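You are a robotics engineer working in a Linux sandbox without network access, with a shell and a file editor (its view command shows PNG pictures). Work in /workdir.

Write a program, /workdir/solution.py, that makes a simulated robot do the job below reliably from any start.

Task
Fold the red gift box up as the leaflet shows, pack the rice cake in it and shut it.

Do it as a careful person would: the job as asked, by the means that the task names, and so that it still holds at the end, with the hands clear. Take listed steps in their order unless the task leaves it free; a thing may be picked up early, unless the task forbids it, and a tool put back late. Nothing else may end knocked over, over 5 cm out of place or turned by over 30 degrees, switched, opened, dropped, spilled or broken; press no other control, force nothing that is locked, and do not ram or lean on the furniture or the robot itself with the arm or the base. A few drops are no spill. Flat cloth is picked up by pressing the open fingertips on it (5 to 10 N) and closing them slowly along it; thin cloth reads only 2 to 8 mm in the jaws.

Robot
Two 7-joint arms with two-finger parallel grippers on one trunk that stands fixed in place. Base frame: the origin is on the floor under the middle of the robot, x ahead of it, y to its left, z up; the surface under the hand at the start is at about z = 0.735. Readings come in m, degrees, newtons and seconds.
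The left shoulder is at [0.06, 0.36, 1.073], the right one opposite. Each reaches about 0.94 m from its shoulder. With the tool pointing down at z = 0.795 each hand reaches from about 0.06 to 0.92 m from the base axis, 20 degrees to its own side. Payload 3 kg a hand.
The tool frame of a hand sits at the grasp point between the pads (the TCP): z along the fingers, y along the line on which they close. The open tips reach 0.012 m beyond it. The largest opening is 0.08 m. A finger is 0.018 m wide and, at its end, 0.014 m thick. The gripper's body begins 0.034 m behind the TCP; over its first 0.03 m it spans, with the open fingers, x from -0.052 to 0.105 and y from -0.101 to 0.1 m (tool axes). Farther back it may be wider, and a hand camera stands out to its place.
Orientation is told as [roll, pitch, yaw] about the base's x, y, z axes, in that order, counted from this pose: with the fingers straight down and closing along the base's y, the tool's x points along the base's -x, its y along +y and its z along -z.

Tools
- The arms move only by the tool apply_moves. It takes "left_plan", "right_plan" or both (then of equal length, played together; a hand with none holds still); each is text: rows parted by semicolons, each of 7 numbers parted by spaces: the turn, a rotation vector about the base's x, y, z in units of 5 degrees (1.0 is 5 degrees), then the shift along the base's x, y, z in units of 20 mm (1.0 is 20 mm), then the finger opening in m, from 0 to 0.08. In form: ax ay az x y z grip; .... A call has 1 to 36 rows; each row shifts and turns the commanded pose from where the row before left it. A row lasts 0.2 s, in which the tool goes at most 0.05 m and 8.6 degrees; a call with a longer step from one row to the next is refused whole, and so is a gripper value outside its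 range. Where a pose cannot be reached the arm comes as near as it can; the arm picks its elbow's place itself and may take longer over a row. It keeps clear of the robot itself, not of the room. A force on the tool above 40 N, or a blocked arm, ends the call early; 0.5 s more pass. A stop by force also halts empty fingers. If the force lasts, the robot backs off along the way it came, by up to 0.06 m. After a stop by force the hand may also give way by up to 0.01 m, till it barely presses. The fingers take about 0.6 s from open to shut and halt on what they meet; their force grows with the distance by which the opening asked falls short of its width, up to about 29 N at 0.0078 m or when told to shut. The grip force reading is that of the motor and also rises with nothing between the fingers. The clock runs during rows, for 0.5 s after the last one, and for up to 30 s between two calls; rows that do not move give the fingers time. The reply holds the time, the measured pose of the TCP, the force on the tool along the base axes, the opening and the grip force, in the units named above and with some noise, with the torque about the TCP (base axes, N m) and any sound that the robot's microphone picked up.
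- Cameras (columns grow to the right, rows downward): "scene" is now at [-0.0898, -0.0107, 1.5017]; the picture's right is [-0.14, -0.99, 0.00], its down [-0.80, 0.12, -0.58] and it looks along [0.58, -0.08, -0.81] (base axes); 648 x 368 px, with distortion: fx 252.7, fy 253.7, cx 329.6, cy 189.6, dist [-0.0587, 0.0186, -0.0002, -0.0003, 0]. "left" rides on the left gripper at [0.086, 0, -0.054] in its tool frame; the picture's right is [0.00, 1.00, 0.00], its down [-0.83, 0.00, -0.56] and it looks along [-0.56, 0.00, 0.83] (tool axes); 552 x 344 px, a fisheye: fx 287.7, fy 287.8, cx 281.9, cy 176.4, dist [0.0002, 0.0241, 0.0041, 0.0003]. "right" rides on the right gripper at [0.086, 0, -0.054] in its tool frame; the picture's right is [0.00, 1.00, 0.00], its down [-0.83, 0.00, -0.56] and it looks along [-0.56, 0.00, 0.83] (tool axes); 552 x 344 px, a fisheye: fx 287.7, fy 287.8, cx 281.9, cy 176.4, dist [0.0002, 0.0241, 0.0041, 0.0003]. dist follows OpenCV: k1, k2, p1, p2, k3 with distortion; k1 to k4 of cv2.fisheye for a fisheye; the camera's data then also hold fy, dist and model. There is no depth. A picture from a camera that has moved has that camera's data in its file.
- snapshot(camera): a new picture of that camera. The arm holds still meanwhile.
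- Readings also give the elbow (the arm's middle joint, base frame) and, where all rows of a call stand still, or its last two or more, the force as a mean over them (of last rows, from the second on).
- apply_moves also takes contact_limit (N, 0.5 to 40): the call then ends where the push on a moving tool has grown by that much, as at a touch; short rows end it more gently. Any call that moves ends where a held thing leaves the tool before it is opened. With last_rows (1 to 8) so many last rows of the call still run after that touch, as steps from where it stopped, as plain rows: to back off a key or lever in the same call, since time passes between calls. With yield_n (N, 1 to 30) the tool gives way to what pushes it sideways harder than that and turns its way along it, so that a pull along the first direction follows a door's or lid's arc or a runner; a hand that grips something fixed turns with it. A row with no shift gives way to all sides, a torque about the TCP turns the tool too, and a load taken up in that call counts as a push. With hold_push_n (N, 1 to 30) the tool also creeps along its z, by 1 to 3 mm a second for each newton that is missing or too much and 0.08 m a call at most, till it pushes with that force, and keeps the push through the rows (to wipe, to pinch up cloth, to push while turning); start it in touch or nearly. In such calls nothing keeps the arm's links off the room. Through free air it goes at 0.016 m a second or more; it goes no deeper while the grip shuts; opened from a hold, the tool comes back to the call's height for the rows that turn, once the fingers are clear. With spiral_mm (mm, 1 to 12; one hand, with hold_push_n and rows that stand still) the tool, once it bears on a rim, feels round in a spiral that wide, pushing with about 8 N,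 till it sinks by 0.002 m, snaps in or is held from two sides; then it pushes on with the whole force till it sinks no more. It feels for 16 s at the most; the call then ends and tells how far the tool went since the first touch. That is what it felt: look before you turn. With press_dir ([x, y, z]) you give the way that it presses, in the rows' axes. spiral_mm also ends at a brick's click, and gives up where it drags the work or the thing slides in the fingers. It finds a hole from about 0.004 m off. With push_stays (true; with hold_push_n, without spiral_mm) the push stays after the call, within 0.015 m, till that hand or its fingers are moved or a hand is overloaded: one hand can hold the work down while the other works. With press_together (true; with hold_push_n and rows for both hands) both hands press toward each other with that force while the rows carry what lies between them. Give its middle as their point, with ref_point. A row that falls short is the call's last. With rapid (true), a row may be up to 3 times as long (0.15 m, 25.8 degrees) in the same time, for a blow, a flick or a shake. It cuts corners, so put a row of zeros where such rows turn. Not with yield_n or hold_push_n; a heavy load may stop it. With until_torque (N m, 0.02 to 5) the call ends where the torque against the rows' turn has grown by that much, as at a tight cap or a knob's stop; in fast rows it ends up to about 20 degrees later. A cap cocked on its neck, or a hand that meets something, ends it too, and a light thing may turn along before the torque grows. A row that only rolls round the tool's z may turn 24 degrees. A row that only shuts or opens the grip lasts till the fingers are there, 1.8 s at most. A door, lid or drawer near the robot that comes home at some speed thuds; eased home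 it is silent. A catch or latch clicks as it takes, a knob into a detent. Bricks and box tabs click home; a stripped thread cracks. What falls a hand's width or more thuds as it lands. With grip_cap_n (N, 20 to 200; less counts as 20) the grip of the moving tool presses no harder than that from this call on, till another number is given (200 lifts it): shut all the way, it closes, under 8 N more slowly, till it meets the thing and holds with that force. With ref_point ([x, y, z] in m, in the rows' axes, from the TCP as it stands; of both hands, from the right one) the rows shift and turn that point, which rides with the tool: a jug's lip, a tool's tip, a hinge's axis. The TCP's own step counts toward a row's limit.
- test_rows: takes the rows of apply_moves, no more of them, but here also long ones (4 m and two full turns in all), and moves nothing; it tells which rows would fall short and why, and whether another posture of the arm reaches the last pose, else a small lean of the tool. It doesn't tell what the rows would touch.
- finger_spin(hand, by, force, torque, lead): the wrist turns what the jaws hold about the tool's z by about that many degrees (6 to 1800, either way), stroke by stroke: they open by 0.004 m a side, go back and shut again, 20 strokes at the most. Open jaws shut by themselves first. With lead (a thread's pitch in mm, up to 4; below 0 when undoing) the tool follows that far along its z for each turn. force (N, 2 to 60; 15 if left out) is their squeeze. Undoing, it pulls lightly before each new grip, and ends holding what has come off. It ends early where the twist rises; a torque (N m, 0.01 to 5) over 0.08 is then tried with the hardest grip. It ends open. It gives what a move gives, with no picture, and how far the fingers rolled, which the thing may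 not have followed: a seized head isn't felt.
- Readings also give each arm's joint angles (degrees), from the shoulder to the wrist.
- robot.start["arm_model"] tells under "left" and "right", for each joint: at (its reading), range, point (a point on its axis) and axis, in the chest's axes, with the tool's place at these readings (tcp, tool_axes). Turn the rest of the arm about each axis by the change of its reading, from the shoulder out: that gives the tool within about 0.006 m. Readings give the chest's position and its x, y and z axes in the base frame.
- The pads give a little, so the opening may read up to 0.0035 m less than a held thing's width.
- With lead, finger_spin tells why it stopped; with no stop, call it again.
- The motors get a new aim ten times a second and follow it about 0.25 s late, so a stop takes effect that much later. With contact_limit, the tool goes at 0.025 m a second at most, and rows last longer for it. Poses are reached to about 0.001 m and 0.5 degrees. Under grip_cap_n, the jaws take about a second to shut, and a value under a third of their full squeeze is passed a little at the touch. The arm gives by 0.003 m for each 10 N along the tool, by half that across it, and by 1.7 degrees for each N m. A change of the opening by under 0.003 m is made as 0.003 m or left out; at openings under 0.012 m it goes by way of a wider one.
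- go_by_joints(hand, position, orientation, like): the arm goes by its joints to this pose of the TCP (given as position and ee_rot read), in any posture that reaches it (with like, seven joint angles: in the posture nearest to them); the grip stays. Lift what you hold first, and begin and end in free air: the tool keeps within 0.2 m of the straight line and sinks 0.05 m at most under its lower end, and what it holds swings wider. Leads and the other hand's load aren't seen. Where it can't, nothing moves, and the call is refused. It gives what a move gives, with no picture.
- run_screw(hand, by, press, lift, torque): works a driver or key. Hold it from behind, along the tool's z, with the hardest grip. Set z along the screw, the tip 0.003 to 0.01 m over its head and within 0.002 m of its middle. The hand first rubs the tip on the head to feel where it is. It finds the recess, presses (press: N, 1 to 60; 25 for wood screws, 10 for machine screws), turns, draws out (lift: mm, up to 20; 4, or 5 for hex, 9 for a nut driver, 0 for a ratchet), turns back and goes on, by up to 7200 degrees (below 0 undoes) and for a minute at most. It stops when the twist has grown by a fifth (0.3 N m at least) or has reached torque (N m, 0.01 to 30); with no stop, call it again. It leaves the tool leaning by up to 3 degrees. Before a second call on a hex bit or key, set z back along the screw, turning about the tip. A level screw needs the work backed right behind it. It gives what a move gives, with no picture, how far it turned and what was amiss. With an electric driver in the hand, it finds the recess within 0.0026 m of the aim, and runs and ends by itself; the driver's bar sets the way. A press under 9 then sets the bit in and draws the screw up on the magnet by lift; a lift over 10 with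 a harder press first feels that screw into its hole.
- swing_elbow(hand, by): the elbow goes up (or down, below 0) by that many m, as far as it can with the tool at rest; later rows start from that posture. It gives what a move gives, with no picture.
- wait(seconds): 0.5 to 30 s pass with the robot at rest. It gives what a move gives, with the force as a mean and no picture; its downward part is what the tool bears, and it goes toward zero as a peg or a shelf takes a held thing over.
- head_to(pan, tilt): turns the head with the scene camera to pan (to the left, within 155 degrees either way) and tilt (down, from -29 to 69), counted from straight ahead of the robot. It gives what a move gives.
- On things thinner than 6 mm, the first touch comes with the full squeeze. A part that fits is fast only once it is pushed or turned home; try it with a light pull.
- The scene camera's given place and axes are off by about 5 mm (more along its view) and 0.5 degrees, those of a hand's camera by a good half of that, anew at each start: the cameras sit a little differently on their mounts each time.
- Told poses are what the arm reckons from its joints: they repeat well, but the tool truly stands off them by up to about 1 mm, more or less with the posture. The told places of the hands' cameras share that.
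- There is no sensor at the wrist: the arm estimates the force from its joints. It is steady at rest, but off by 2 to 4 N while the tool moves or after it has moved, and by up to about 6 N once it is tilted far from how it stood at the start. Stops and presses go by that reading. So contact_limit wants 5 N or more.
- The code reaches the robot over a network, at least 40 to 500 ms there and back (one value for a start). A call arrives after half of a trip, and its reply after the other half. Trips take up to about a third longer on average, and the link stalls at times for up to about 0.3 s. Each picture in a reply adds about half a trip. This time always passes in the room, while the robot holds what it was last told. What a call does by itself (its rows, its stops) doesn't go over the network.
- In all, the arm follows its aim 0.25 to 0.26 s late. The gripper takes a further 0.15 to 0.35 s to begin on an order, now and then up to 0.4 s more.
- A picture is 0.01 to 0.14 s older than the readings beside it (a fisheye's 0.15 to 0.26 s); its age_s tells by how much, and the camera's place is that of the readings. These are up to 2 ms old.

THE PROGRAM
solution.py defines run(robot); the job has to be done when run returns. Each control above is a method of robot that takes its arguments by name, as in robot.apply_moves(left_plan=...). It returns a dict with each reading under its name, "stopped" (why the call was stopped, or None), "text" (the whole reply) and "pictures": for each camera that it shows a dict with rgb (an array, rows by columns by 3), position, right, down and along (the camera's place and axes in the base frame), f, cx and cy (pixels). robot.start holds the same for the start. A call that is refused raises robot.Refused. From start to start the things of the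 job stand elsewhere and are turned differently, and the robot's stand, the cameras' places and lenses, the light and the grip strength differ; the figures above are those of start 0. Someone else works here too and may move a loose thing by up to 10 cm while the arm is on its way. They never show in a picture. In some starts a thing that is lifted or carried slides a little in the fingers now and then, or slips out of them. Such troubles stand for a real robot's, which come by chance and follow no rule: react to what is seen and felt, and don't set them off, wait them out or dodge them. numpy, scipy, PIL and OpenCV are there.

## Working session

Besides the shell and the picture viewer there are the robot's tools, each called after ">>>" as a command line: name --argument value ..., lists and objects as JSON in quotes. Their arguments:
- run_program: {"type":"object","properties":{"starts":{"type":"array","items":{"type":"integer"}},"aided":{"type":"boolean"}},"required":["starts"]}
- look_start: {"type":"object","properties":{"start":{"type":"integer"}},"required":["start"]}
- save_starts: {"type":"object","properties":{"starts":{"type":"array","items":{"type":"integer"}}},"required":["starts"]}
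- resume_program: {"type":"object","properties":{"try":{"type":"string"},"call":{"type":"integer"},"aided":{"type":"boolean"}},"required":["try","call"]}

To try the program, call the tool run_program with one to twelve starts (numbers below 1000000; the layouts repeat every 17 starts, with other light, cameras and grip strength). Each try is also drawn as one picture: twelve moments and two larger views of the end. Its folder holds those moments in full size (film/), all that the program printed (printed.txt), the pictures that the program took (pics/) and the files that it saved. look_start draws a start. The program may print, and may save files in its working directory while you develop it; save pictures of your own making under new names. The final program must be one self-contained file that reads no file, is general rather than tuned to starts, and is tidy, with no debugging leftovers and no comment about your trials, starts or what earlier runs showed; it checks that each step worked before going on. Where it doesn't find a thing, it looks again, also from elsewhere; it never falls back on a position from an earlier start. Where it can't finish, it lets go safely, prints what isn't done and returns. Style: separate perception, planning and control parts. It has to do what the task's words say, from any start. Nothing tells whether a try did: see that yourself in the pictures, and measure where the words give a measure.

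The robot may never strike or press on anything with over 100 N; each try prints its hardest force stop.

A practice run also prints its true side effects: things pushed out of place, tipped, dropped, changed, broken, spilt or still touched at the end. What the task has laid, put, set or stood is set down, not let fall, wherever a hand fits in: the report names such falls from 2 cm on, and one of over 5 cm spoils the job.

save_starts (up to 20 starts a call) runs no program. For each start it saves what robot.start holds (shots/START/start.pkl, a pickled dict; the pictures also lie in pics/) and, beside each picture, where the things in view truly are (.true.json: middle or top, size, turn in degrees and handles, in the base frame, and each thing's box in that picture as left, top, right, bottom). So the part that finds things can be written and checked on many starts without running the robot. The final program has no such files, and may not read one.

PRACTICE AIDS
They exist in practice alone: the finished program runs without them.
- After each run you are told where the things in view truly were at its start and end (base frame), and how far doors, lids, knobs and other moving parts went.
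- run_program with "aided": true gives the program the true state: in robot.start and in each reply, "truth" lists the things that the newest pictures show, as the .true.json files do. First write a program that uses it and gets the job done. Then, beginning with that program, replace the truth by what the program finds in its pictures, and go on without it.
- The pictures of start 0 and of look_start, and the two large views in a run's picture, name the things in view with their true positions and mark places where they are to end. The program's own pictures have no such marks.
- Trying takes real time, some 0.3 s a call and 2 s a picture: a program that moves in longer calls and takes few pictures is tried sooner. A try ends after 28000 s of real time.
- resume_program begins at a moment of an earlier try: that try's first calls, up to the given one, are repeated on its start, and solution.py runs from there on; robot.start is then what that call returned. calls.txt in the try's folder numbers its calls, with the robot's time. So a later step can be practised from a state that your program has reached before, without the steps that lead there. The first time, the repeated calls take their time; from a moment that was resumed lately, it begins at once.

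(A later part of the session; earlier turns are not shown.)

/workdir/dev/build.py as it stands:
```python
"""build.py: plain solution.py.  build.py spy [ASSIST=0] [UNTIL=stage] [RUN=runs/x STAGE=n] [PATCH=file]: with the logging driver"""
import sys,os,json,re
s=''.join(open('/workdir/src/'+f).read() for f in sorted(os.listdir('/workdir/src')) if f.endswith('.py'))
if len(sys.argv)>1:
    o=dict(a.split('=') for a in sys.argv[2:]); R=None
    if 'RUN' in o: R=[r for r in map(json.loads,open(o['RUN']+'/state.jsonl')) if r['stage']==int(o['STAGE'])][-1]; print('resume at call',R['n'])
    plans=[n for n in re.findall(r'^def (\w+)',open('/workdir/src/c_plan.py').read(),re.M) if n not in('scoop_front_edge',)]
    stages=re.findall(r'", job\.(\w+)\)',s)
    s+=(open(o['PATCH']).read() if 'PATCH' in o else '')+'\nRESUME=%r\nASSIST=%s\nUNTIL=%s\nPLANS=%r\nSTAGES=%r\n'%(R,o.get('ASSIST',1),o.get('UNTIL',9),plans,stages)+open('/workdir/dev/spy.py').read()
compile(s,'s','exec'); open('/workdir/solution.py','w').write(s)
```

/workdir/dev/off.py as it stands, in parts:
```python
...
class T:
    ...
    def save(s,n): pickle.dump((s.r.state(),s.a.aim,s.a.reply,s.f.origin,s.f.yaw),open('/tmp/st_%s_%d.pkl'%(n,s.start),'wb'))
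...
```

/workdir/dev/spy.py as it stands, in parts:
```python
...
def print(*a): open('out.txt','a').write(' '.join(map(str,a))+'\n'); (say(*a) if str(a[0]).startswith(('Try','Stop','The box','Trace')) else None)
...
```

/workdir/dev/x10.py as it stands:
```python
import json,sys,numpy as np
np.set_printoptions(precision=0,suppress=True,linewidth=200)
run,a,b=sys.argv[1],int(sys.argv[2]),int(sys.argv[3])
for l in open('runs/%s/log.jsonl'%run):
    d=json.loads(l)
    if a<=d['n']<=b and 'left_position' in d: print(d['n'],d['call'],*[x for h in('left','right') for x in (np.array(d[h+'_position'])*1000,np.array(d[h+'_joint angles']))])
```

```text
truly, parts that move: red gift box right outer wall turns from 90 (shut) to 0 (open) degrees: 0 at the start, 0 to 90.4 on the way, 89.5 at the end; red gift box right wall top turns from 90 (shut) to 0 (open) degrees: -0 at the start, -0 to 91.9 on the way, 84.3 at the end; red gift box right front ear turns from 90 (shut) to 0 (open) degrees: -0 at the start, -0 to 89.8 on the way, 89.4 at the end; red gift box right inner wall turns from 90 (shut) to 0 (open) degrees: -0 at the start, -0 to 110.3 on the way, 95 at the end; red gift box right back ear turns from 90 (shut) to 0 (open) degrees: 0 at the start, -0.1 to 89.8 on the way, 89.4 at the end; red gift box front wall turns from 90 (shut) to 0 (open) degrees: 0 at the start, -0.7 to 89.5 on the way, 89.5 at the end; red gift box back wall turns from 90 (shut) to 0 (open) degrees: -0 at the start, -0 to 98.6 on the way, 89.4 at the end; red gift box right lid wing turns from 90 (shut) to 0 (open) degrees: 0 at the start, -0.6 to 112.3 on the way, 88.9 at the end
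The box is folded, packed and shut.

start 315: the program ran to its end; ended at 420 s after 224 calls; force stops 0; side effects: none; picture: runs/065_start315/film.png
truly, at the start (base frame, m): red gift box middle [0.431, -0.131, 0.745], turned -91.0 degrees; rice cake middle [0.556, 0.11, 0.765], turned 127.0 degrees; red gift box inside top [0.435, -0.131, 0.747], turned -91.0 degrees; red gift box right wall top middle [0.428, -0.292, 0.745], turned to -0.0 degrees (shut 90.0, open 0.0); red gift box right outer wall middle [0.429, -0.259, 0.745], turned to 0.0 degrees (shut 90.0, open 0.0); red gift box right back ear middle [0.504, -0.247, 0.745], turned to 0.0 degrees (shut 90.0, open 0.0); red gift box right inner wall middle [0.428, -0.324, 0.745], turned to -0.0 degrees (shut 90.0, open 0.0); red gift box left lid wing middle [0.583, -0.025, 0.745], turned to 0.0 degrees (shut 90.0, open 0.0); red gift box right lid wing middle [0.579, -0.242, 0.745], turned to 0.0 degrees (shut 90.0, open 0.0); red gift box left back ear middle [0.508, -0.017, 0.745], turned to 0.0 degrees (shut 90.0, open 0.0); red gift box right front ear middle [0.355, -0.245, 0.745], turned to -0.0 degrees (shut 90.0, open 0.0); red gift box left inner wall middle [0.435, 0.062, 0.745], turned to -0.0 degrees (shut 90.0, open 0.0); red gift box left wall top middle [0.434, 0.03, 0.745], turned to -0.0 degrees (shut 90.0, open 0.0); red gift box back wall middle [0.507, -0.132, 0.745], turned to -0.0 degrees (shut 90.0, open 0.0); red gift box left outer wall middle [0.434, -0.003, 0.745], turned to 0.0 degrees (shut 90.0, open 0.0); red gift box lid middle [0.582, -0.134, 0.745], turned to -0.0 degrees (shut 90.0, open 0.0)
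truly, at the end (base frame, m): red gift box right wall top middle [0.47, -0.259, 0.805], turned to 81.2 degrees (shut 90.0, open 0.0); red gift box left wall top middle [0.458, -0.069, 0.805], turned to 83.8 degrees (shut 90.0, open 0.0); red gift box right outer wall middle [0.47, -0.262, 0.775], turned to 89.6 degrees (shut 90.0, open 0.0); red gift box left outer wall middle [0.457, -0.066, 0.775], turned to 89.5 degrees (shut 90.0, open 0.0); red gift box right inner wall middle [0.47, -0.255, 0.777], turned to 98.1 degrees (shut 90.0, open 0.0); red gift box left inner wall middle [0.458, -0.073, 0.776], turned to 95.5 degrees (shut 90.0, open 0.0); red gift box lid middle [0.465, -0.164, 0.804], turned to 91.2 degrees (shut 90.0, open 0.0); red gift box tuck flap middle [0.421, -0.167, 0.777], turned to 88.2 degrees (shut 90.0, open 0.0); red gift box front wall middle [0.417, -0.167, 0.775], turned to 89.5 degrees (shut 90.0, open 0.0); gift box work board middle [0.617, -0.134, 0.739], turned -91.0 degrees; gift box leaflet middle [0.795, -0.138, 0.877], turned -91.0 degrees
truly, parts that move: red gift box right wall top turns from 90 (shut) to 0 (open) degrees: -0 at the start, -0 to 92.2 on the way, 81.2 at the end; red gift box right outer wall turns from 90 (shut) to 0 (open) degrees: 0 at the start, 0 to 90.4 on the way, 89.6 at the end; red gift box right back ear turns from 90 (shut) to 0 (open) degrees: 0 at the start, -0.1 to 89.8 on the way, 89.4 at the end; red gift box right inner wall turns from 90 (shut) to 0 (open) degrees: -0 at the start, -0.3 to 110.3 on the way, 98.1 at the end; red gift box left lid wing turns from 90 (shut) to 0 (open) degrees: 0 at the start, 0 to 112.1 on the way, 88.9 at the end; red gift box right lid wing turns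 from 90 (shut) to 0 (open) degrees: 0 at the start, -0.8 to 110.7 on the way, 88.9 at the end; red gift box left back ear turns from 90 (shut) to 0 (open) degrees: 0 at the start, 0 to 91 on the way, 89.4 at the end; red gift box right front ear turns from 90 (shut) to 0 (open) degrees: -0 at the start, -0 to 89.8 on the way, 89.4 at the end
Trying to fold the right double wall: it has not worked yet.
The box is folded, packed and shut.

start 316: the program ran to its end; ended at 427 s after 250 calls; force stops 0; side effects: none; picture: runs/065_start316/film.png
truly, at the start (base frame, m): red gift box middle [0.385, -0.126, 0.745], turned -89.0 degrees; rice cake middle [0.511, 0.109, 0.765], turned -166.0 degrees; red gift box inside top [0.389, -0.126, 0.747], turned -89.0 degrees; red gift box right inner wall middle [0.39, -0.319, 0.745], turned to -0.0 degrees (shut 90.0, open 0.0); red gift box right lid wing middle [0.538, -0.23, 0.745], turned to 0.0 degrees (shut 90.0, open 0.0); red gift box right back ear middle [0.462, -0.239, 0.745], turned to 0.0 degrees (shut 90.0, open 0.0); red gift box right wall top middle [0.389, -0.287, 0.745], turned to -0.0 degrees (shut 90.0, open 0.0); red gift box left lid wing middle [0.532, -0.014, 0.745], turned to 0.0 degrees (shut 90.0, open 0.0); red gift box right outer wall middle [0.388, -0.254, 0.745], turned to 0.0 degrees (shut 90.0, open 0.0); red gift box left back ear middle [0.456, -0.009, 0.745], turned to 0.0 degrees (shut 90.0, open 0.0); red gift box left inner wall middle [0.38, 0.067, 0.745], turned to -0.0 degrees (shut 90.0, open 0.0); red gift box left wall top middle [0.381, 0.035, 0.745], turned to -0.0 degrees (shut 90.0, open 0.0); red gift box left outer wall middle [0.382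, 0.002, 0.745], turned to 0.0 degrees (shut 90.0, open 0.0); gift box leaflet middle [0.748, -0.117, 0.877], turned -89.0 degrees; red gift box right front ear middle [0.313, -0.243, 0.745], turned to -0.0 degrees (shut 90.0, open 0.0); red gift box lid middle [0.535, -0.122, 0.745], turned to -0.0 degrees (shut 90.0, open 0.0)
truly, at the end (base frame, m): red gift box middle [0.476, -0.15, 0.745], turned -84.0 degrees; red gift box left wall top middle [0.465, -0.055, 0.805], turned to 84.4 degrees (shut 90.0, open 0.0); red gift box right wall top middle [0.486, -0.245, 0.805], turned to 82.8 degrees (shut 90.0, open 0.0); red gift box left lid wing middle [0.465, -0.063, 0.789], turned to 88.7 degrees (shut 90.0, open 0.0); red gift box right lid wing middle [0.485, -0.237, 0.789], turned to 88.7 degrees (shut 90.0, open 0.0); red gift box left outer wall middle [0.465, -0.052, 0.775], turned to 89.5 degrees (shut 90.0, open 0.0); red gift box right outer wall middle [0.486, -0.248, 0.775], turned to 89.6 degrees (shut 90.0, open 0.0); red gift box lid middle [0.477, -0.15, 0.811], turned to 82.1 degrees (shut 90.0, open 0.0); red gift box tuck flap middle [0.433, -0.155, 0.79], turned to 96.4 degrees (shut 90.0, open 0.0); red gift box front wall middle [0.429, -0.155, 0.775], turned to 89.5 degrees (shut 90.0, open 0.0); gift box work board middle [0.57, -0.121, 0.739], turned -88.0 degrees; gift box leaflet middle [0.749, -0.117, 0.877], turned -88.0 degrees
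truly, parts that move: red gift box right inner wall turns from 90 (shut) to 0 (open) degrees: -0 at the start, -0 to 110.4 on the way, 96.5 at the end; red gift box right lid wing turns from 90 (shut) to 0 (open) degrees: 0 at the start, -0.5 to 109.3 on the way, 88.7 at the end; red gift box right back ear turns from 90 (shut) to 0 (open) degrees: 0 at the start, -0.1 to 89.9 on the way, 89.4 at the end; red gift box right wall top turns from 90 (shut) to 0 (open) degrees: -0 at the start, -0 to 91.7 on the way, 82.8 at the end; red gift box left lid wing turns from 90 (shut) to 0 (open) degrees: 0 at the start, 0 to 117.9 on the way, 88.7 at the end; red gift box right outer wall turns from 90 (shut) to 0 (open) degrees: 0 at the start, 0 to 90.4 on the way, 89.6 at the end; red gift box left back ear turns from 90 (shut) to 0 (open) degrees: 0 at the start, 0 to 91.2 on the way, 89.4 at the end; red gift box left inner wall turns from 90 (shut) to 0 (open) degrees: -0 at the start, -0 to 109.6 on the way, 94.8 at the end
Trying to shut the lid: it has not worked yet.
The box is folded, packed and shut.

start 317: the program ran to its end; ended at 380 s after 219 calls; force stops 0; side effects: none; picture: runs/065_start317/film.png
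truly, at the start (base frame, m): red gift box middle [0.421, -0.139, 0.745], turned -89.0 degrees; rice cake middle [0.598, 0.118, 0.765], turned 64.0 degrees; red gift box inside top [0.425, -0.139, 0.747], turned -89.0 degrees; red gift box right outer wall middle [0.422, -0.267, 0.745], turned to 0.0 degrees (shut 90.0, open 0.0); red gift box right back ear middle [0.497, -0.253, 0.745], turned to 0.0 degrees (shut 90.0, open 0.0); red gift box right wall top middle [0.423, -0.3, 0.745], turned to -0.0 degrees (shut 90.0, open 0.0); red gift box right inner wall middle [0.423, -0.332, 0.745], turned to -0.0 degrees (shut 90.0, open 0.0); red gift box right front ear middle [0.348, -0.255, 0.745], turned to -0.0 degrees (shut 90.0, open 0.0); red gift box right lid wing middle [0.572, -0.246, 0.745], turned to 0.0 degrees (shut 90.0, open 0.0); red gift box back wall middle [0.497, -0.138, 0.745], turned to -0.0 degrees (shut 90.0, open 0.0); red gift box front wall middle [0.345, -0.14, 0.745], turned to 0.0 degrees (shut 90.0, open 0.0); red gift box lid middle [0.571, -0.137, 0.745], turned to -0.0 degrees (shut 90.0, open 0.0); gift box work board middle [0.606, -0.137, 0.739], turned -89.0 degrees; red gift box left inner wall middle [0.418, 0.053, 0.745], turned to -0.0 degrees (shut 90.0, open 0.0); red gift box left wall top middle [0.419, 0.022, 0.745], turned to -0.0 degrees (shut 90.0, open 0.0); red gift box tuck flap middle [0.642, -0.137, 0.745], turned to -0.0 degrees (shut 90.0, open 0.0)
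truly, at the end (base frame, m): red gift box right wall top middle [0.476, -0.256, 0.805], turned to 84.5 degrees (shut 90.0, open 0.0); red gift box left wall top middle [0.48, -0.066, 0.805], turned to 85.9 degrees (shut 90.0, open 0.0); red gift box right outer wall middle [0.476, -0.26, 0.775], turned to 89.5 degrees (shut 90.0, open 0.0); red gift box left outer wall middle [0.48, -0.063, 0.775], turned to 89.5 degrees (shut 90.0, open 0.0); red gift box right inner wall middle [0.476, -0.252, 0.776], turned to 94.8 degrees (shut 90.0, open 0.0); red gift box left inner wall middle [0.48, -0.07, 0.776], turned to 93.4 degrees (shut 90.0, open 0.0); red gift box lid middle [0.479, -0.161, 0.803], turned to 91.0 degrees (shut 90.0, open 0.0); red gift box front wall middle [0.431, -0.16, 0.775], turned to 89.5 degrees (shut 90.0, open 0.0); gift box work board middle [0.606, -0.137, 0.739], turned -89.0 degrees; gift box leaflet middle [0.785, -0.135, 0.877], turned -89.0 degrees
truly, parts that move: red gift box right outer wall turns from 90 (shut) to 0 (open) degrees: 0 at the start, 0 to 90.4 on the way, 89.5 at the end; red gift box right back ear turns from 90 (shut) to 0 (open) degrees: 0 at the start, -0.2 to 90 on the way, 89.4 at the end; red gift box right wall top turns from 90 (shut) to 0 (open) degrees: -0 at the start, -0 to 92 on the way, 84.5 at the end; red gift box right inner wall turns from 90 (shut) to 0 (open) degrees: -0 at the start, -0 to 109.6 on the way, 94.8 at the end; red gift box right front ear turns from 90 (shut) to 0 (open) degrees: -0 at the start, -0 to 90 on the way, 89.4 at the end; red gift box right lid wing turns from 90 (shut) to 0 (open) degrees: 0 at the start, -0.6 to 110.7 on the way, 88.9 at the end; red gift box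 back wall turns from 90 (shut) to 0 (open) degrees: -0 at the start, -0 to 97.3 on the way, 89.5 at the end; red gift box front wall turns from 90 (shut) to 0 (open) degrees: 0 at the start, -0.8 to 89.5 on the way, 89.5 at the end
The box is folded, packed and shut.
```

```bash
cd /workdir; tail -n 22 runs/065_start308/out.txt | cut -c1-330; echo; tail -n 42 runs/065_start316/out.txt | cut -c1-260
```

```text
    look 31 [ 2.  1. -1.] F=67
33 hold_side_flap t=53  | l[ 0. -0. 16.] g46.2/0 r[ 0. -1. 25.] g75.6/0 HOP
35 fold_back_wall+fold_back_wall t=62  | l[-6.  2. 18.] g45.9/0 r[-1. -1.  1.] g75.6/0 
    look 38 [-3.  1. -2.] B=61
40 take_front_wall t=69  | l[ 1. -1. -1.] g30.2/0 r[-0.  1.  2.] g75.6/0 HOP left hand out of reach, approached as far as the arm can: row 3 (row 3: the arm would meet the robot's body; short by 0.005 m and 1.0 degrees) TROUBLE a hand fell short
Trying to take hold of the box: a hand fell short.
41 draw_back t=71  | l[ 2. -1. -2.] g0.0/30 r[-1.  1.  2.] g75.6/0 left hand out of reach, approached as far as the arm can: row 1 (row 1: the arm would meet the robot's body; short by 0.02 m and 0.0 degrees) TROUBLE a hand fell short
42 step_aside t=71  | l[ 2. -1. -2.] g0.0/31 r[0. 1. 0.] g75.6/0 left hand out of reach, approached as far as the arm can: row 1 (row 1: the arm would meet the robot's body; short by 0.02 m and 0.0 degrees) TROUBLE a hand fell short
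    look 45 [ 0. -1. -0.] F=63 B=60 Lid=3
46 take_front_wall t=76  | l[ 1. -2. -1.] g30.0/0 r[0. 1. 0.] g75.6/0 left hand out of reach, approached as far as the arm can: row 1 (row 1: the arm would meet the robot's body; short by 0.026 m and 7.0 degrees) TROUBLE a hand fell short
Trying to take hold of the box: a hand fell short.
47 draw_back t=77  | l[ 1. -2. -1.] g0.0/33 r[-0.  2. -1.] g75.6/0 left hand out of reach, approached as far as the arm can: row 1 (row 1: the arm would meet the robot's body; short by 0.02 m and 0.0 degrees) TROUBLE a hand fell short
48 step_aside t=78  | l[ 1. -2. -2.] g0.0/33 r[ 0.  0. -0.] g75.6/0 left hand out of reach, approached as far as the arm can: row 1 (row 1: the arm would meet the robot's body; short by 0.02 m and 0.0 degrees) TROUBLE a hand fell short
    look 51 [-0. -0.  0.] F=63 B=60 Lid=3
52 take_front_wall t=82  | l[ 1. -1. -1.] g30.0/0 r[ 1.  2. -0.] g75.6/0 left hand out of reach, approached as far as the arm can: row 1 (row 1: the arm would meet the robot's body; short by 0.026 m and 7.0 degrees) TROUBLE a hand fell short
Trying to take hold of the box: a hand fell short.
53 draw_back t=83  | l[ 1. -1. -1.] g0.0/34 r[1. 1. 0.] g75.6/0 left hand out of reach, approached as far as the arm can: row 1 (row 1: the arm would meet the robot's body; short by 0.02 m and 0.0 degrees) TROUBLE a hand fell short
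54 step_aside t=84  | l[ 0. -1. -1.] g0.0/33 r[-0. -0.  0.] g75.6/0 left hand out of reach, approached as far as the arm can: row 1 (row 1: the arm would meet the robot's body; short by 0.02 m and 0.0 degrees) TROUBLE a hand fell short
    look 57 [0. 0. 0.] F=63 B=60 Lid=3
Stopped: could not take hold of the box. Not done: front and back wall, ears and outer walls, inner walls, opening the lid, packing the rice cake, lid wings and tuck flap, shutting the lid.
58  t=87  | l[ 0. -1. -1.] g24.0/0 r[-0. -0.  0.] g75.6/0 
59 draw_back t=88  | l[ 0. -1. -1.] g24.0/0 r[-2.  0. -0.] g75.6/0 left hand out of reach, approached as far as the arm can: row 1 (row 1: the arm would meet the robot's body; short by 0.02 m and 0.0 degrees) TROUBLE a hand fell short

168 bring_cake+lay_cake t=297  | l[ 0.  2. -2.] g35.9/8 r[ 0. -0. -2.] g40.5/0 
    held 171 (array([ 466., -167.,  869.]), 86)
172 lay_cake t=301  | l[-1.  2. -0.] g48.0/0 r[ 1.  0. -2.] g40.5/0 
    look 175 [1. 1. 0.] 
    inside True
179 park~ t=304  | l[-0.  0. -1.] g39.8/0 r[ 1. -1. -2.] g40.5/0 
181 take_lid~ t=313  | l[-0.  1.  0.] g39.8/0 r[-2.  0.  0.] g2.9/44 HOP
182 set_lid~ t=316  | l[1. 0. 1.] g39.8/0 r[-1. -1.  3.] g2.9/44 
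    look 185 [ 4.  0. -1.] Lid=-3
186 fold_tuck t=323  | l[ 1.  1. -2.] g75.9/0 r[-1. -0.  3.] g2.9/44 
    look 189 [ 0. -1.  1.] T=64
191 take_side_wall t=332  | l[ 0.  3. -0.] g9.5/44 r[-1. -3.  4.] g2.9/44 HOP
192 let_go_lid~ t=334  | l[ 0.  2. -1.] g9.5/44 r[-2. -1. -1.] g39.8/0 
    look 195 [ 0.  0. -0.] Lid=-8
198 fold_wing t=347  | l[ 2.  1. -1.] g9.5/44 r[-0. -1. -0.] g59.8/0 HOP
    look 201 [-1.  0. -0.] rw=71
202 park t=350  | l[ 2.  1. -2.] g9.5/44 r[-1. -1.  0.] g39.8/0 
203 leave_side~ t=353  | l[-0.  1. -0.] g40.5/0 r[-1. -1.  0.] g39.8/0 
    look 206 [ 0. -1.  0.] Lid=-16
208 take_wings+wings_in+crease_lid t=368  | l[-1.  0. -0.] g34.8/0 r[-0. -1. -1.] g34.8/0 
    look 211 [1. 8. 1.] Lid=30
212 hold_wall_top~ t=374  | l[1. 1. 0.] g34.8/0 r[-4. -2. 15.] g39.8/0 
    look 215 [5. 6. 3.] 
218 take_ridge+lower_lid+tuck_in+press_lid~ t=390  | l[-1.  1.  1.] g31.5/0 r[-1. -0. 18.] g40.0/1 STOP stopped in row 25 (left hand): the held thing left the tool; the commanded pose is now the measured one
219 park t=392  | l[0. 1. 1.] g31.2/0 r[-0. -0. -0.] g39.8/0 
220 park~ t=394  | l[1. 1. 0.] g40.5/0 r[-0.  0. -1.] g39.8/0 
    look 223 [-3. -1.  3.] Lid=90
    down False
Trying to shut the lid: it has not worked yet.
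227 hold_wall_top~ t=399  | l[ 0.  2. -0.] g40.5/0 r[-3. -0. 15.] g39.8/0 
    look 230 [3. 2. 1.] 
233 take_ridge+lower_lid+tuck_in+press_lid~ t=413  | l[ 0.  1. -1.] g30.6/0 r[-1. -1. 16.] g39.8/0 STOP stopped in row 15 (left hand): the held thing left the tool; the commanded pose is now the measured one
234 park t=415  | l[-1. -1. -2.] g30.6/0 r[-2. -0. -0.] g39.8/0 
235 park~ t=417  | l[ 1.  0. -0.] g39.6/0 r[-0. -0. -2.] g39.8/0 
    look 238 [-3.  1.  2.] Lid=85
    down True
242 press_lid_home~ t=423  | l[ 2.  1. -0.] g0.0/34 r[ 0.  0. -1.] g39.8/0 
243 park t=424  | l[ 3.  0. -0.] g0.0/34 r[-0. -0. -2.] g39.8/0 
244 park~ t=426  | l[-1.  1. -0.] g40.0/0 r[-0. -0. -1.] g39.8/0 
    look 247 [ 0. -0. -0.] Lid=84
    down True
The box is folded, packed and shut.
```

View /workdir/runs/065_start316/film.png

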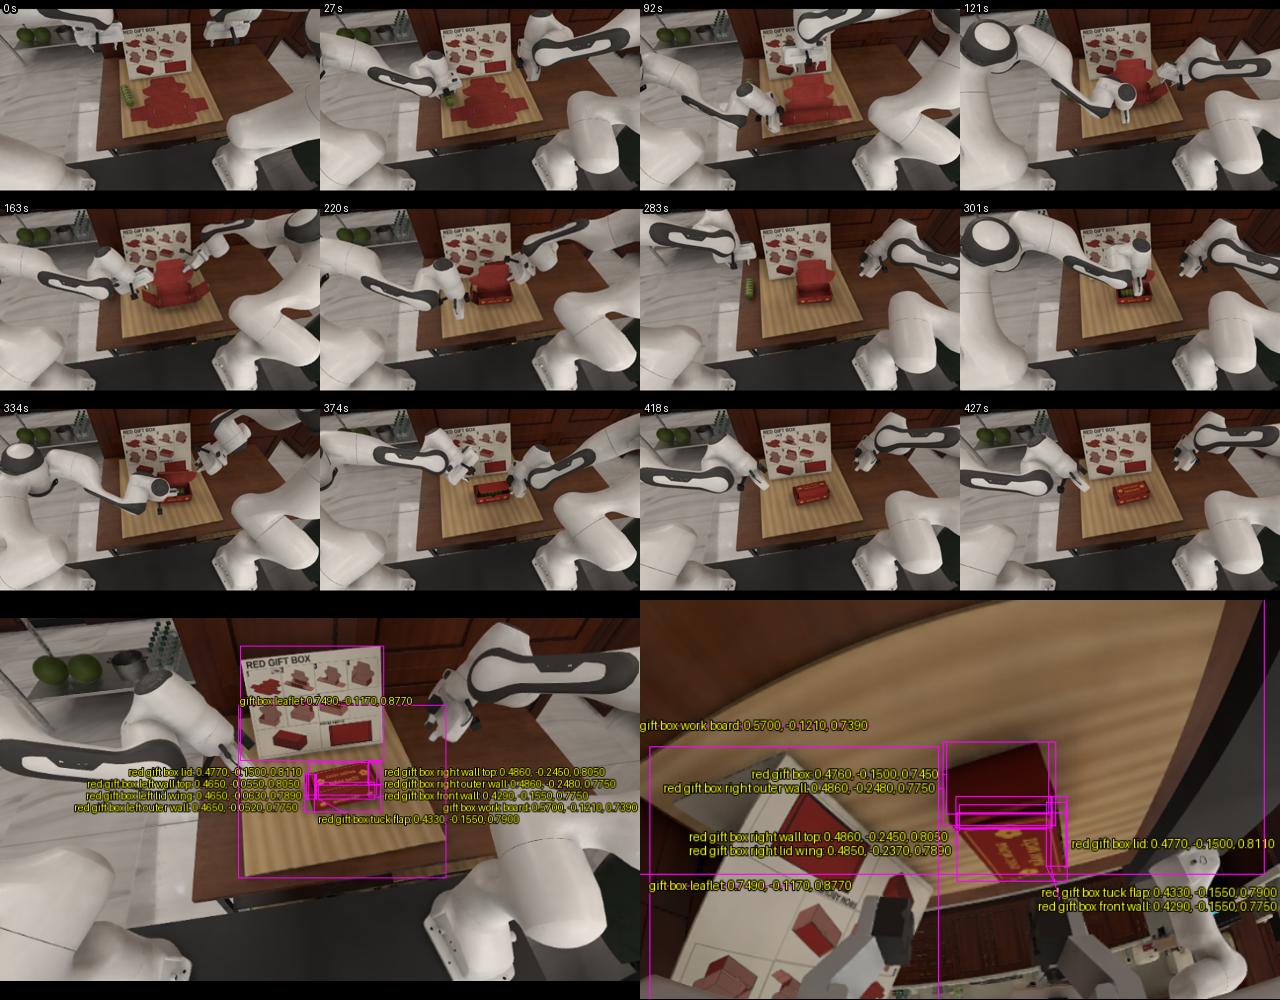

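```bash
cd /workdir; ls runs/065_start316/pics | tail -n 70 | tr '\n' ' '; echo; sed -n 1,200p runs/065_start316/out.txt | grep -n "cake\|follow\|held" | cut -c1-220; grep -n "def lay_cake" -B22 -A22 src/c_plan.py
```

```text
217_left.json 217_left.png 218_right.json 218_right.png 222_scene.json 222_scene.png 223_left.json 223_left.png 224_right.json 224_right.png 227_scene.json 227_scene.png 228_left.json 228_left.png 229_right.json 229_right.png 232_scene.json 232_scene.png 233_left.json 233_left.png 234_right.json 234_right.png 236_scene.json 236_scene.png 237_left.json 237_left.png 238_right.json 238_right.png 245_scene.json 245_scene.png 246_left.json 246_left.png 247_right.json 247_right.png 248_scene.json 248_scene.png 249_left.json 249_left.png 250_right.json 250_right.png 252_scene.json 252_scene.png 253_left.json 253_left.png 254_right.json 254_right.png 260_scene.json 260_scene.png 261_left.json 261_left.png 262_right.json 262_right.png 263_scene.json 263_scene.png 264_left.json 264_left.png 265_right.json 265_right.png 269_scene.json 269_scene.png 270_left.json 270_left.png 271_right.json 271_right.png 272_scene.json 272_scene.png 273_left.json 273_left.png 274_right.json 274_right.png 
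4:    cake 13 (array([511., 108., 765.]), -165)
5:14 over_cake t=18  | l[ 0. -0. -1.] g71.9/0 r[ 2.  0. -0.] g75.9/0 
6:    cake 17 (array([512., 109., 764.]), -165)
7:18 over_cake t=19  | l[-1.  1.  0.] g71.9/0 r[-0.  2. -1.] g75.9/0 
8:    follow 21 (array([512., 110., 764.]), -164)
9:22 over_cake t=25  | l[ 1. -0.  1.] g71.9/0 r[ 1.  1. -0.] g75.9/0 
10:23 astride_cake t=27  | l[-1. -1. -0.] g71.9/0 r[ 1.  0. -1.] g75.9/0 
11:    follow 26 (array([508., 108., 766.]), -165)
12:27 lift_cake t=30  | l[ 0. -0. -2.] g35.9/8 r[ 1.  0. -1.] g75.9/0 
13:28 set_cake_down t=38  | l[ 0. -0. -1.] g59.8/0 r[ 1.  2. -2.] g75.9/0 
14:29 over_cake t=39  | l[-0. -0.  0.] g71.9/0 r[-1.  0. -1.] g75.9/0 
15:    cake 32 (array([596., 219., 756.]), -179)
85:154 over_cake t=283  | l[-1.  0.  1.] g71.9/0 r[ 0. -0. -1.] g40.5/0 
86:    cake 157 (array([596., 219., 754.]), -179)
87:158 over_cake t=284  | l[-0. -0. -0.] g71.9/0 r[-0. -1. -2.] g40.5/0 
88:    follow 161 (array([597., 219., 754.]), -179)
89:162 over_cake t=286  | l[-0. -0. -0.] g71.9/0 r[ 1. -1. -1.] g40.5/0 
90:163 astride_cake t=288  | l[ 0.  1. -1.] g71.9/0 r[ 1. -1. -1.] g40.5/0 
91:    follow 166 (array([597., 219., 754.]), -178)
92:167 lift_cake t=291  | l[ 1.  0. -4.] g35.9/8 r[ 0. -0. -1.] g40.5/0 
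93:168 bring_cake+lay_cake t=297  | l[ 0.  2. -2.] g35.9/8 r[ 0. -0. -2.] g40.5/0 
94:    held 171 (array([ 466., -167.,  869.]), 86)
95:172 lay_cake t=301  | l[-1.  2. -0.] g48.0/0 r[ 1.  0. -2.] g40.5/0 
116:218 take_ridge+lower_lid+tuck_in+press_lid~ t=390  | l[-1.  1.  1.] g31.5/0 r[-1. -0. 18.] g40.0/1 STOP stopped in row 25 (left hand): the held thing left the tool; the commanded pose is now the measured one
124:233 take_ridge+lower_lid+tuck_in+press_lid~ t=413  | l[ 0.  1. -1.] g30.6/0 r[-1. -1. 16.] g39.8/0 STOP stopped in row 15 (left hand): the held thing left the tool; the commanded pose is now the measured one
446-
447-def lift_cake():
448-    return [beat(left=cake_jaws(CAKE_GRIP_HEIGHT, CAKE_GAP)), beat(rows=3), beat(FOLD, left=cake_jaws(26, CAKE_GAP))]
449-
450-
451-def set_cake_down(now):
452-    return [beat(30, left=[at_height(now["left"], 70), cake_jaws(70, CAKE_GAP)]),
453-            beat(FOLD, left=cake_jaws(CAKE_GRIP_HEIGHT + 2, CAKE_GAP)),
454-            beat(left=cake_jaws(CAKE_GRIP_HEIGHT + 2, 60)),
455-            beat(BRISK, left=cake_jaws(110, 60))]
456-
457-
458-CAKE_LOW = Pose(np.array([7, 0, 45.0]), attitude(-90, back=-14), CAKE_GAP)
459-
460-
461-def bring_cake(now):
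462-    """The cake is turned beside the box, clear of the folded wing; the hand leans toward the robot, off the lid."""
463-    over = shifted(CAKE_LOW, u=-10, z=85)
464-    return [beat(BRISK, left=at_height(now["left"], 130)),
465-            beat(30, left=[shifted(over, v=np.clip(now["left"].point[1], 220, 300)), over])]
466-
467-
468:def lay_cake(v):
469-    """The hand goes down at v as far as the fingers fit between the walls."""
470-    low = shifted(CAKE_LOW, v=v)
471-    opened = low._replace(gap=48)
472-    return [beat(BRISK, left=[shifted(low, u=-10, z=85), shifted(low, z=40)]),
473-            beat(FOLD, left=low),
474-            beat(left=opened),
475-            beat(BRISK, left=shifted(opened, u=-10, z=90))]
476-
477-
478-def fold_wing(now, wall, lid):
479-    """The rear finger, reaching in from the side, sweeps the right wing round."""
480-    def pusher(depth, v):
481-        return put((-7, -30, TIP), on_lid(wall, lid, 54, depth, v), attitude(90, back=90 - lid, side=-52), 60)
482-    start = pusher(-25, -124)
483-    arc = [pusher(*spot) for spot in ((-3, -124), (18, -118), (32, -105), (38, -88), (35, -72), (30, -58))]
484-    clear = drawn_back(now["right"], 60)
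485-    return [fly(right=[clear, tips((clear.point[0], -170, 170), attitude(45, side=-25), 60), drawn_back(start, 50)]),
486-            beat(BRISK, right=start),
487-            beat(FOLD, right=arc),
488-            beat(),
489-            beat(BRISK, right=[arc[4], arc[3], pusher(36, -125)]),
490-            beat(right=drawn_back(pusher(36, -125), 50))]
```

```bash
cd /workdir; python3 - <<'EOF'
from PIL import Image
import glob
d='runs/065_start316/pics/'
fs=sorted(glob.glob(d+'*.png'))
print([f.split('/')[-1][:-4] for f in fs if 175<=int(f.split('/')[-1][:3])<=216])
EOF
cat runs/065_start316/calls.txt | sed -n 165,180p | cut -c1-120
```

```text
['175_left', '176_right', '178_scene', '179_left', '180_right', '182_scene', '183_left', '184_right', '187_scene', '188_left', '189_right', '192_scene', '193_left', '194_right', '196_scene', '197_left', '198_right', '199_scene', '200_left', '201_right', '206_scene', '207_left', '208_right', '210_scene', '211_left', '212_right', '216_scene']
165 288.1 s snapshot
166 288.3 s snapshot
167 290.7 s apply_moves
168 296.8 s apply_moves
169 296.8 s snapshot
170 296.9 s snapshot
171 297.1 s snapshot
172 300.9 s apply_moves
173 301.0 s snapshot
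174 301.1 s snapshot
175 301.2 s snapshot
176 301.8 s snapshot
177 301.9 s snapshot
178 302.0 s snapshot
179 303.9 s apply_moves
180 305.8 s swing_elbow
```

```bash
cd /workdir; python3 - <<'EOF'
from PIL import Image
d='runs/065_start316/pics/'
names=['193_left','197_left','233_left','234_right']
ims=[Image.open(d+n+'.png').convert('RGB') for n in names]
sc=[Image.open(d+n+'.png').convert('RGB').crop((280,110,420,220)).resize((552,434),Image.LANCZOS) for n in ('206_scene','232_scene')]
W=Image.new('RGB',(1104,688+434))
for i,im in enumerate(ims): W.paste(im,((i%2)*552,(i//2)*344))
for i,im in enumerate(sc): W.paste(im,(i*552,688))
W.save('/tmp/m316.png')
EOF
```

```text
(no output)
```

View /tmp/m316.png

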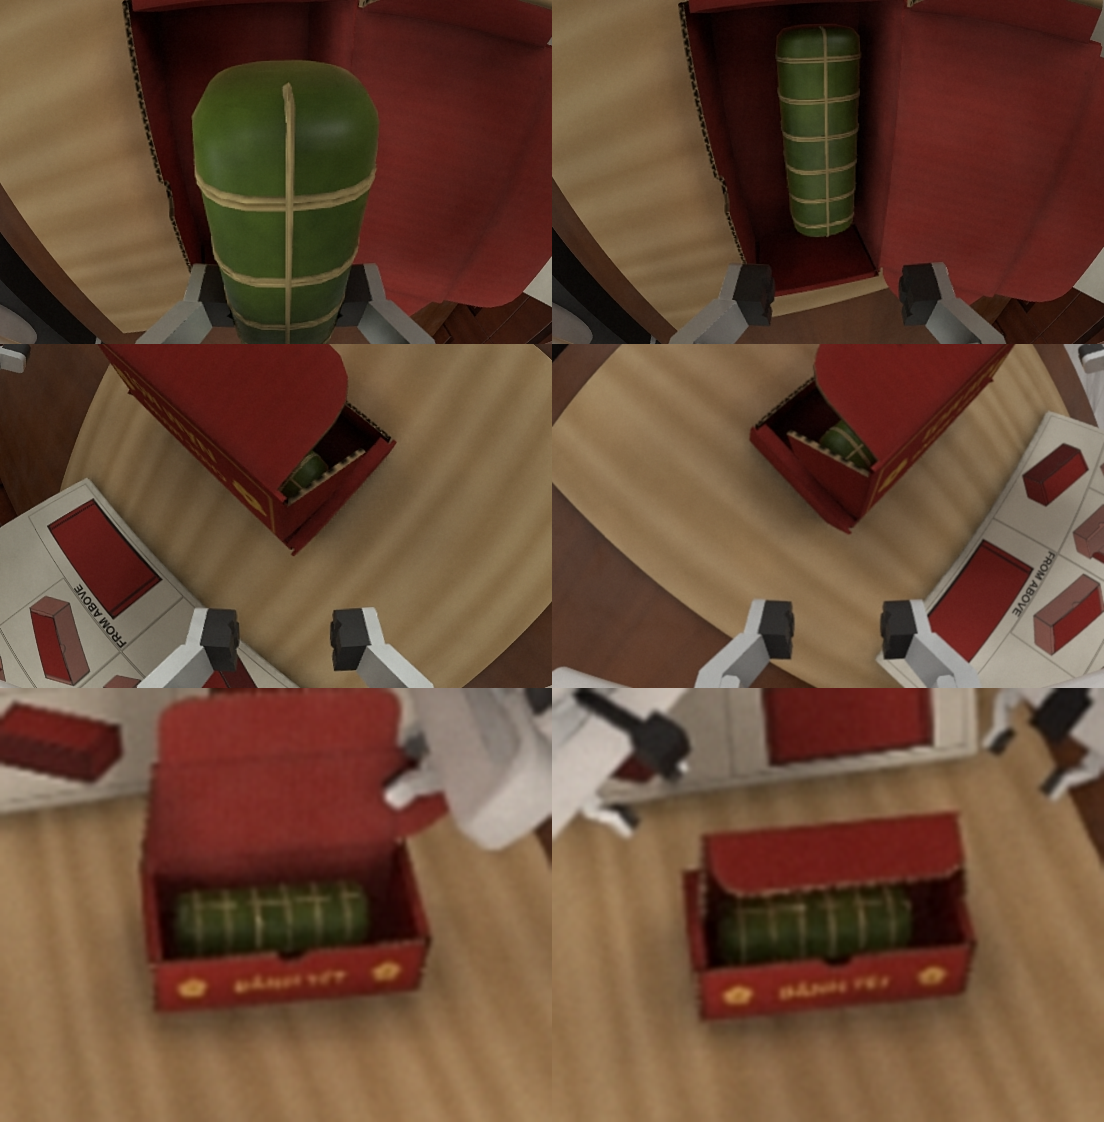

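```bash
cd /workdir; python3 - <<'EOF'
from PIL import Image
d='runs/065_start316/pics/'
sc=[Image.open(d+n+'.png').convert('RGB').crop((280,110,420,220)).resize((368,289),Image.LANCZOS) for n in ('236_scene','245_scene','252_scene','260_scene','269_scene','232_scene')]
ims=[Image.open(d+n+'.png').convert('RGB') for n in ['237_left','238_right','270_left','271_right']]
W=Image.new('RGB',(1104,578+688))
for i,im in enumerate(sc): W.paste(im,((i%3)*368,(i//3)*289))
for i,im in enumerate(ims): W.paste(im,((i%2)*552,578+(i//2)*344))
W.save('/tmp/m316.png')
EOF
sed -n 505,596p src/c_plan.py
```

```text
    start = shifted(arc[0], u=14)
    return [fly(left=[shifted(start, v=150, z=50), shifted(start, z=50)]),
            beat(BRISK, left=start),
            beat(FOLD, left=arc),
            beat(),
            beat(BRISK, left=[pusher(100), pusher(70), shifted(pusher(70), z=25)])]


def take_side_wall(now):
    grip = Pose(np.array([-25, 95, 54.0]), attitude(back=-32), 28)
    return [fly(left=[shifted(now["left"], u=-40, v=110), drawn_back(grip, 110), drawn_back(grip, 50)]),
            beat(BRISK, left=grip),
            beat(left=grip._replace(gap=0))]


def wing_jaws(wall, lid, outward=0.0):
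    """Astride the lid's right edge: the outer fingertip presses the wing in, the inner one lies on the lid."""
    axes = turn("y", 0.45 * (90 - lid)) @ turn("z", -45) @ attitude(back=45)
    return pad(-1, on_lid(wall, lid, 58, 22, -84 - outward), axes, 35)


def take_wings(wall, lid):
    near = wing_jaws(wall, lid, 22)
    return [both(FAST, [drawn_back(near, 50)])._replace(free=True),
            both(BRISK, [near]),
            both(SLOW, [wing_jaws(wall, lid)])]


def wings_in(wall, start, end):
    return [both(SLOW + 2, [wing_jaws(wall, lid) for lid in steps(start, end, 8)[1:]])]


def crease_lid(wall):
    """The outer fingers pass outside the walls; the inner ones push the lid on, so that it keeps the wings in."""
    def jaws(lid, outward):
        pose = wing_jaws(wall, 147, outward)
        return shifted(pose, *(on_lid(wall, lid, 62, 0, 0) - on_lid(wall, 147, 62, 0, 0)))
    return [both(SLOW + 2, [jaws(147, 20), jaws(158, 26), jaws(166, 26)]),
            both(FOLD, [jaws(lid, 26) for lid in (150, 135, 120)]),
            both(FAST, [drawn_back(jaws(115, 30), 50)])]


def hold_wall_top():
    def holder(z):
        return put((5.5, 0, TIP), (-8, 102.5, z), attitude(-90, side=22), 40)
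    return [fly(left=shifted(holder(100), v=25)), beat(BRISK, left=holder(68)), beat(3, left=holder(54.5))]


RIDGE_GAP, RIDGE_LEAN = 31, 28


def ridge_jaws(wall, lid, fold, lean, gap, radius=38):
    """The right hand is astride the ridge between lid and tuck flap, with its front pad's end on the flap."""
    return pad(1, on_tuck(wall, lid, fold, radius, 5), attitude(90, back=-lean, side=-15), gap)


def take_ridge(wall, lid, fold):
    """The front finger folds the tuck flap under the lid, which stays up until the flap has passed the front wall."""
    start = ridge_jaws(wall, lid, fold, RIDGE_LEAN, 56, 40)
    arc = [ridge_jaws(wall, *angles, RIDGE_LEAN, 56, 40) for angles in ((lid, 80), (134, 95), (138, 110), (143, 122))]
    return [fly(right=drawn_back(start, 50)), beat(BRISK, right=drawn_back(start, 8)), beat(SLOW, right=[start, *arc])]


def lower_lid(wall):
    return [beat(SLOW, 2, right=ridge_jaws(wall, 146, 123, RIDGE_LEAN, 44)),
            beat(SLOW, 2, right=ridge_jaws(wall, 148, 124, RIDGE_LEAN, RIDGE_GAP)),
            beat(SLOW, right=ridge_jaws(wall, 153, 124, RIDGE_LEAN, RIDGE_GAP))]


def tuck_in(wall):
    """The front finger guides the flap in behind the front wall while the rear one rocks the lid down."""
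    def jaws(lid, fold, lean):
        radius = (RIDGE_GAP * cos_sin(180 - lid + lean)[1] - CARD / 2) / cos_sin(fold)[1]
        return ridge_jaws(wall, lid, fold, lean, RIDGE_GAP, radius)
    return [beat(SLOW, right=[jaws(*stage) for stage in ((158, 116, 24), (163, 106, 15), (168, 99, 6), (174, 94, -4))])]


def press_lid():
    """Without leaving the lid, the fingertips slide to its front edge and press it down."""
    def presser(z):
        return tips((-22, 5, z), attitude(90, side=-15), RIDGE_GAP)
    return [beat(2, right=presser(64)),
            beat(2, right=presser(59)),
            beat(rows=2),
            beat(SLOW, right=presser(68)),
            beat(BRISK, right=presser(110))]


def press_lid_home():
    """Shut jaws keep off the front edge, so they cannot lift the lid again as they leave."""
    def presser(z):
        return tips((-16, 0, z), attitude(90, side=-15), 0)
```

View /tmp/m316.png

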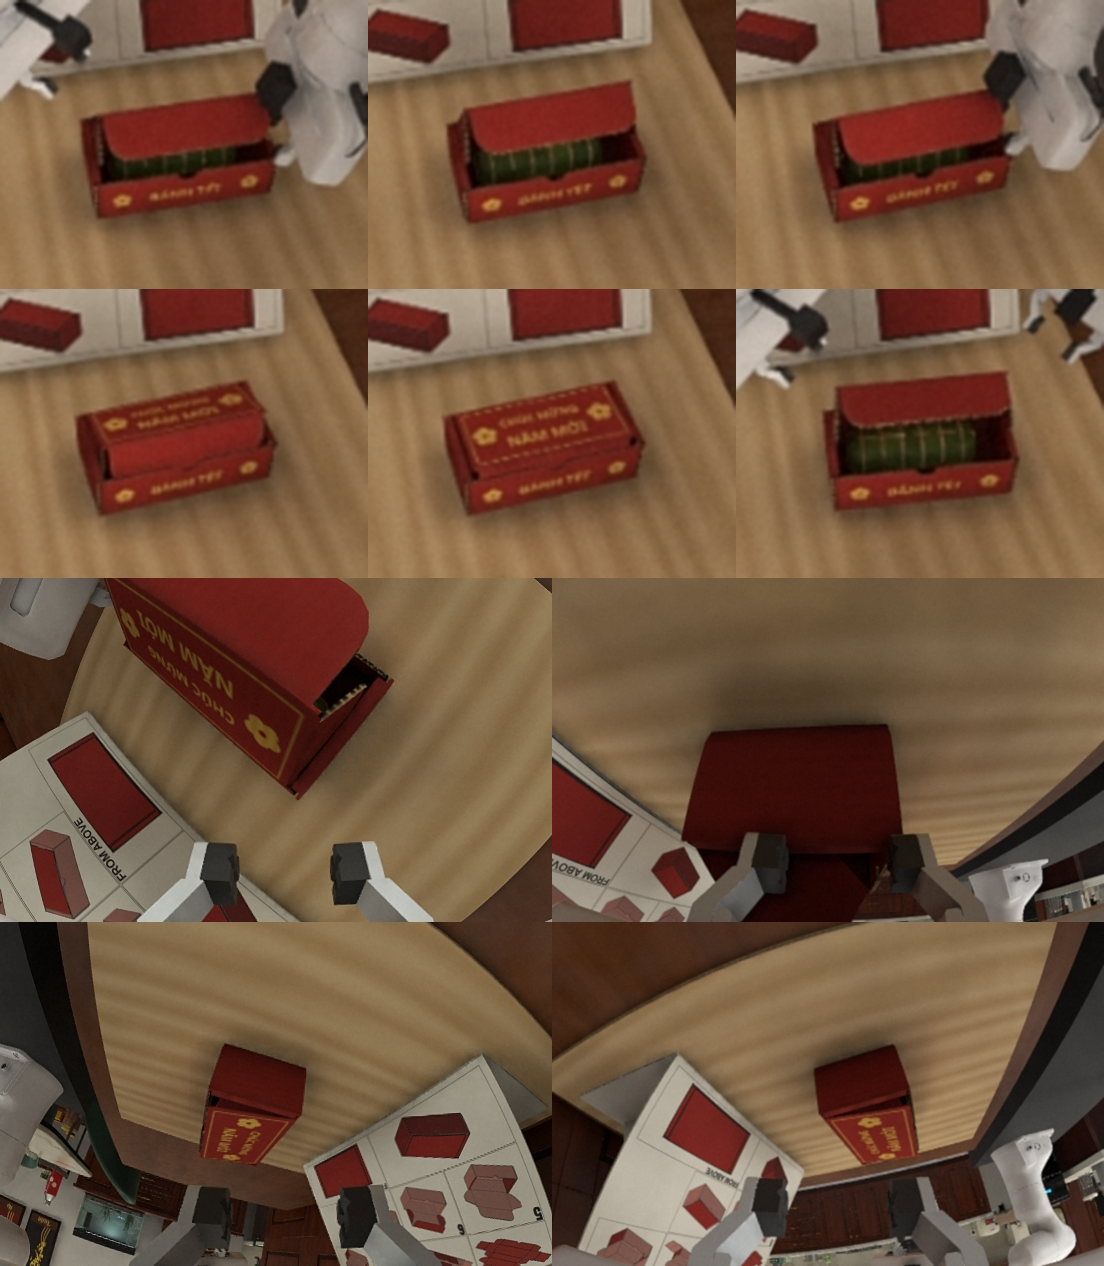

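```bash
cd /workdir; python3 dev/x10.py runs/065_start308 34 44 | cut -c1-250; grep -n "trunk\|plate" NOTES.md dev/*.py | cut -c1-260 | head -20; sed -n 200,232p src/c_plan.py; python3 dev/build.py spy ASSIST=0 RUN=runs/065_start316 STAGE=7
```

```text
dev/g3.py:13:                q=cv2.matchTemplate(im[:,x0-50:x0+150],ref[:,x0:x0+100],cv2.TM_CCOEFF_NORMED)[0]; k=q[1:-1].argmax()+1
dev/g5.py:18:                q=cv2.matchTemplate(im[:,x0-50:x0+150],ref[:,x0:x0+100],cv2.TM_CCOEFF_NORMED)[0]; k=q[1:-1].argmax()+1
dev/g7.py:23:                q=cv2.matchTemplate(im[:,x0-50:x0+150],ref[:,x0:x0+100],cv2.TM_CCOEFF_NORMED)[0]; k=q[1:-1].argmax()+1
    arc = [pusher(196, under)] + [pusher(182, a) for a in steps(under + 11, 140)]
    return [fly(right=[shifted(now["right"], z=35), shifted(above, u=-90, v=-60, z=40), shifted(above, z=25)]),
            beat(BRISK, right=pusher(208, under)),
            beat(FOLD, right=arc[:2]),
            beat(30, right=arc[2:]),
            beat(rows=2),
            beat(right=arc[::-1][:6] + [pusher(228, 72)])]


def take_front_wall(now, angle):
    grip = wall_grip(angle, 70, 30, reach=32)
    return [fly(left=[at_height(now["left"], 100), drawn_back(grip, 70)], right=tips((60, -220, 200), attitude(), 76)),
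            beat(BRISK, left=grip),
            beat(left=grip._replace(gap=0))]


def ear_point(end, wall, fold, along, up):
    """A point of the right ear of the front (-1) or back (1) wall: along from its hinge, up from the wall's foot."""
    (cw, sw), (cf, sf) = cos_sin(wall), cos_sin(fold)
    return np.array([end * (HALF_WIDTH + up * cw - along * sf * sw), -95 - along * cf,
                     CARD / 2 + up * sw + along * sf * cw])


def fold_ear(end, wall):
    """The pad of the outer finger meets the free edge of the front (-1) or back (1) ear aslant and sweeps it round."""
    slant = 45 if end > 0 else 35
    axes = attitude(end * slant, back=-10 if end > 0 else 0, side=-6)

    def pusher(fold):
        along, up = np.interp(fold, (45, 90), (40, 32)), np.interp(fold, (45, 90), (30, 24))
        return pad(-1, ear_point(end, wall, fold, along, up) - (0, 0, 9), axes, 40)
    c, s = cos_sin(slant)
    start = shifted(pusher(0), u=end * 12 * s, v=-12 * c)
resume at call 206Traceback (most recent call last):
  File "/workdir/dev/x10.py", line 4, in <module>
    for l in open('runs/%s/log.jsonl'%run):
             ~~~~^^^^^^^^^^^^^^^^^^^^^^^^^
FileNotFoundError: [Errno 2] No such file or directory: 'runs/runs/065_start308/log.jsonl'
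```

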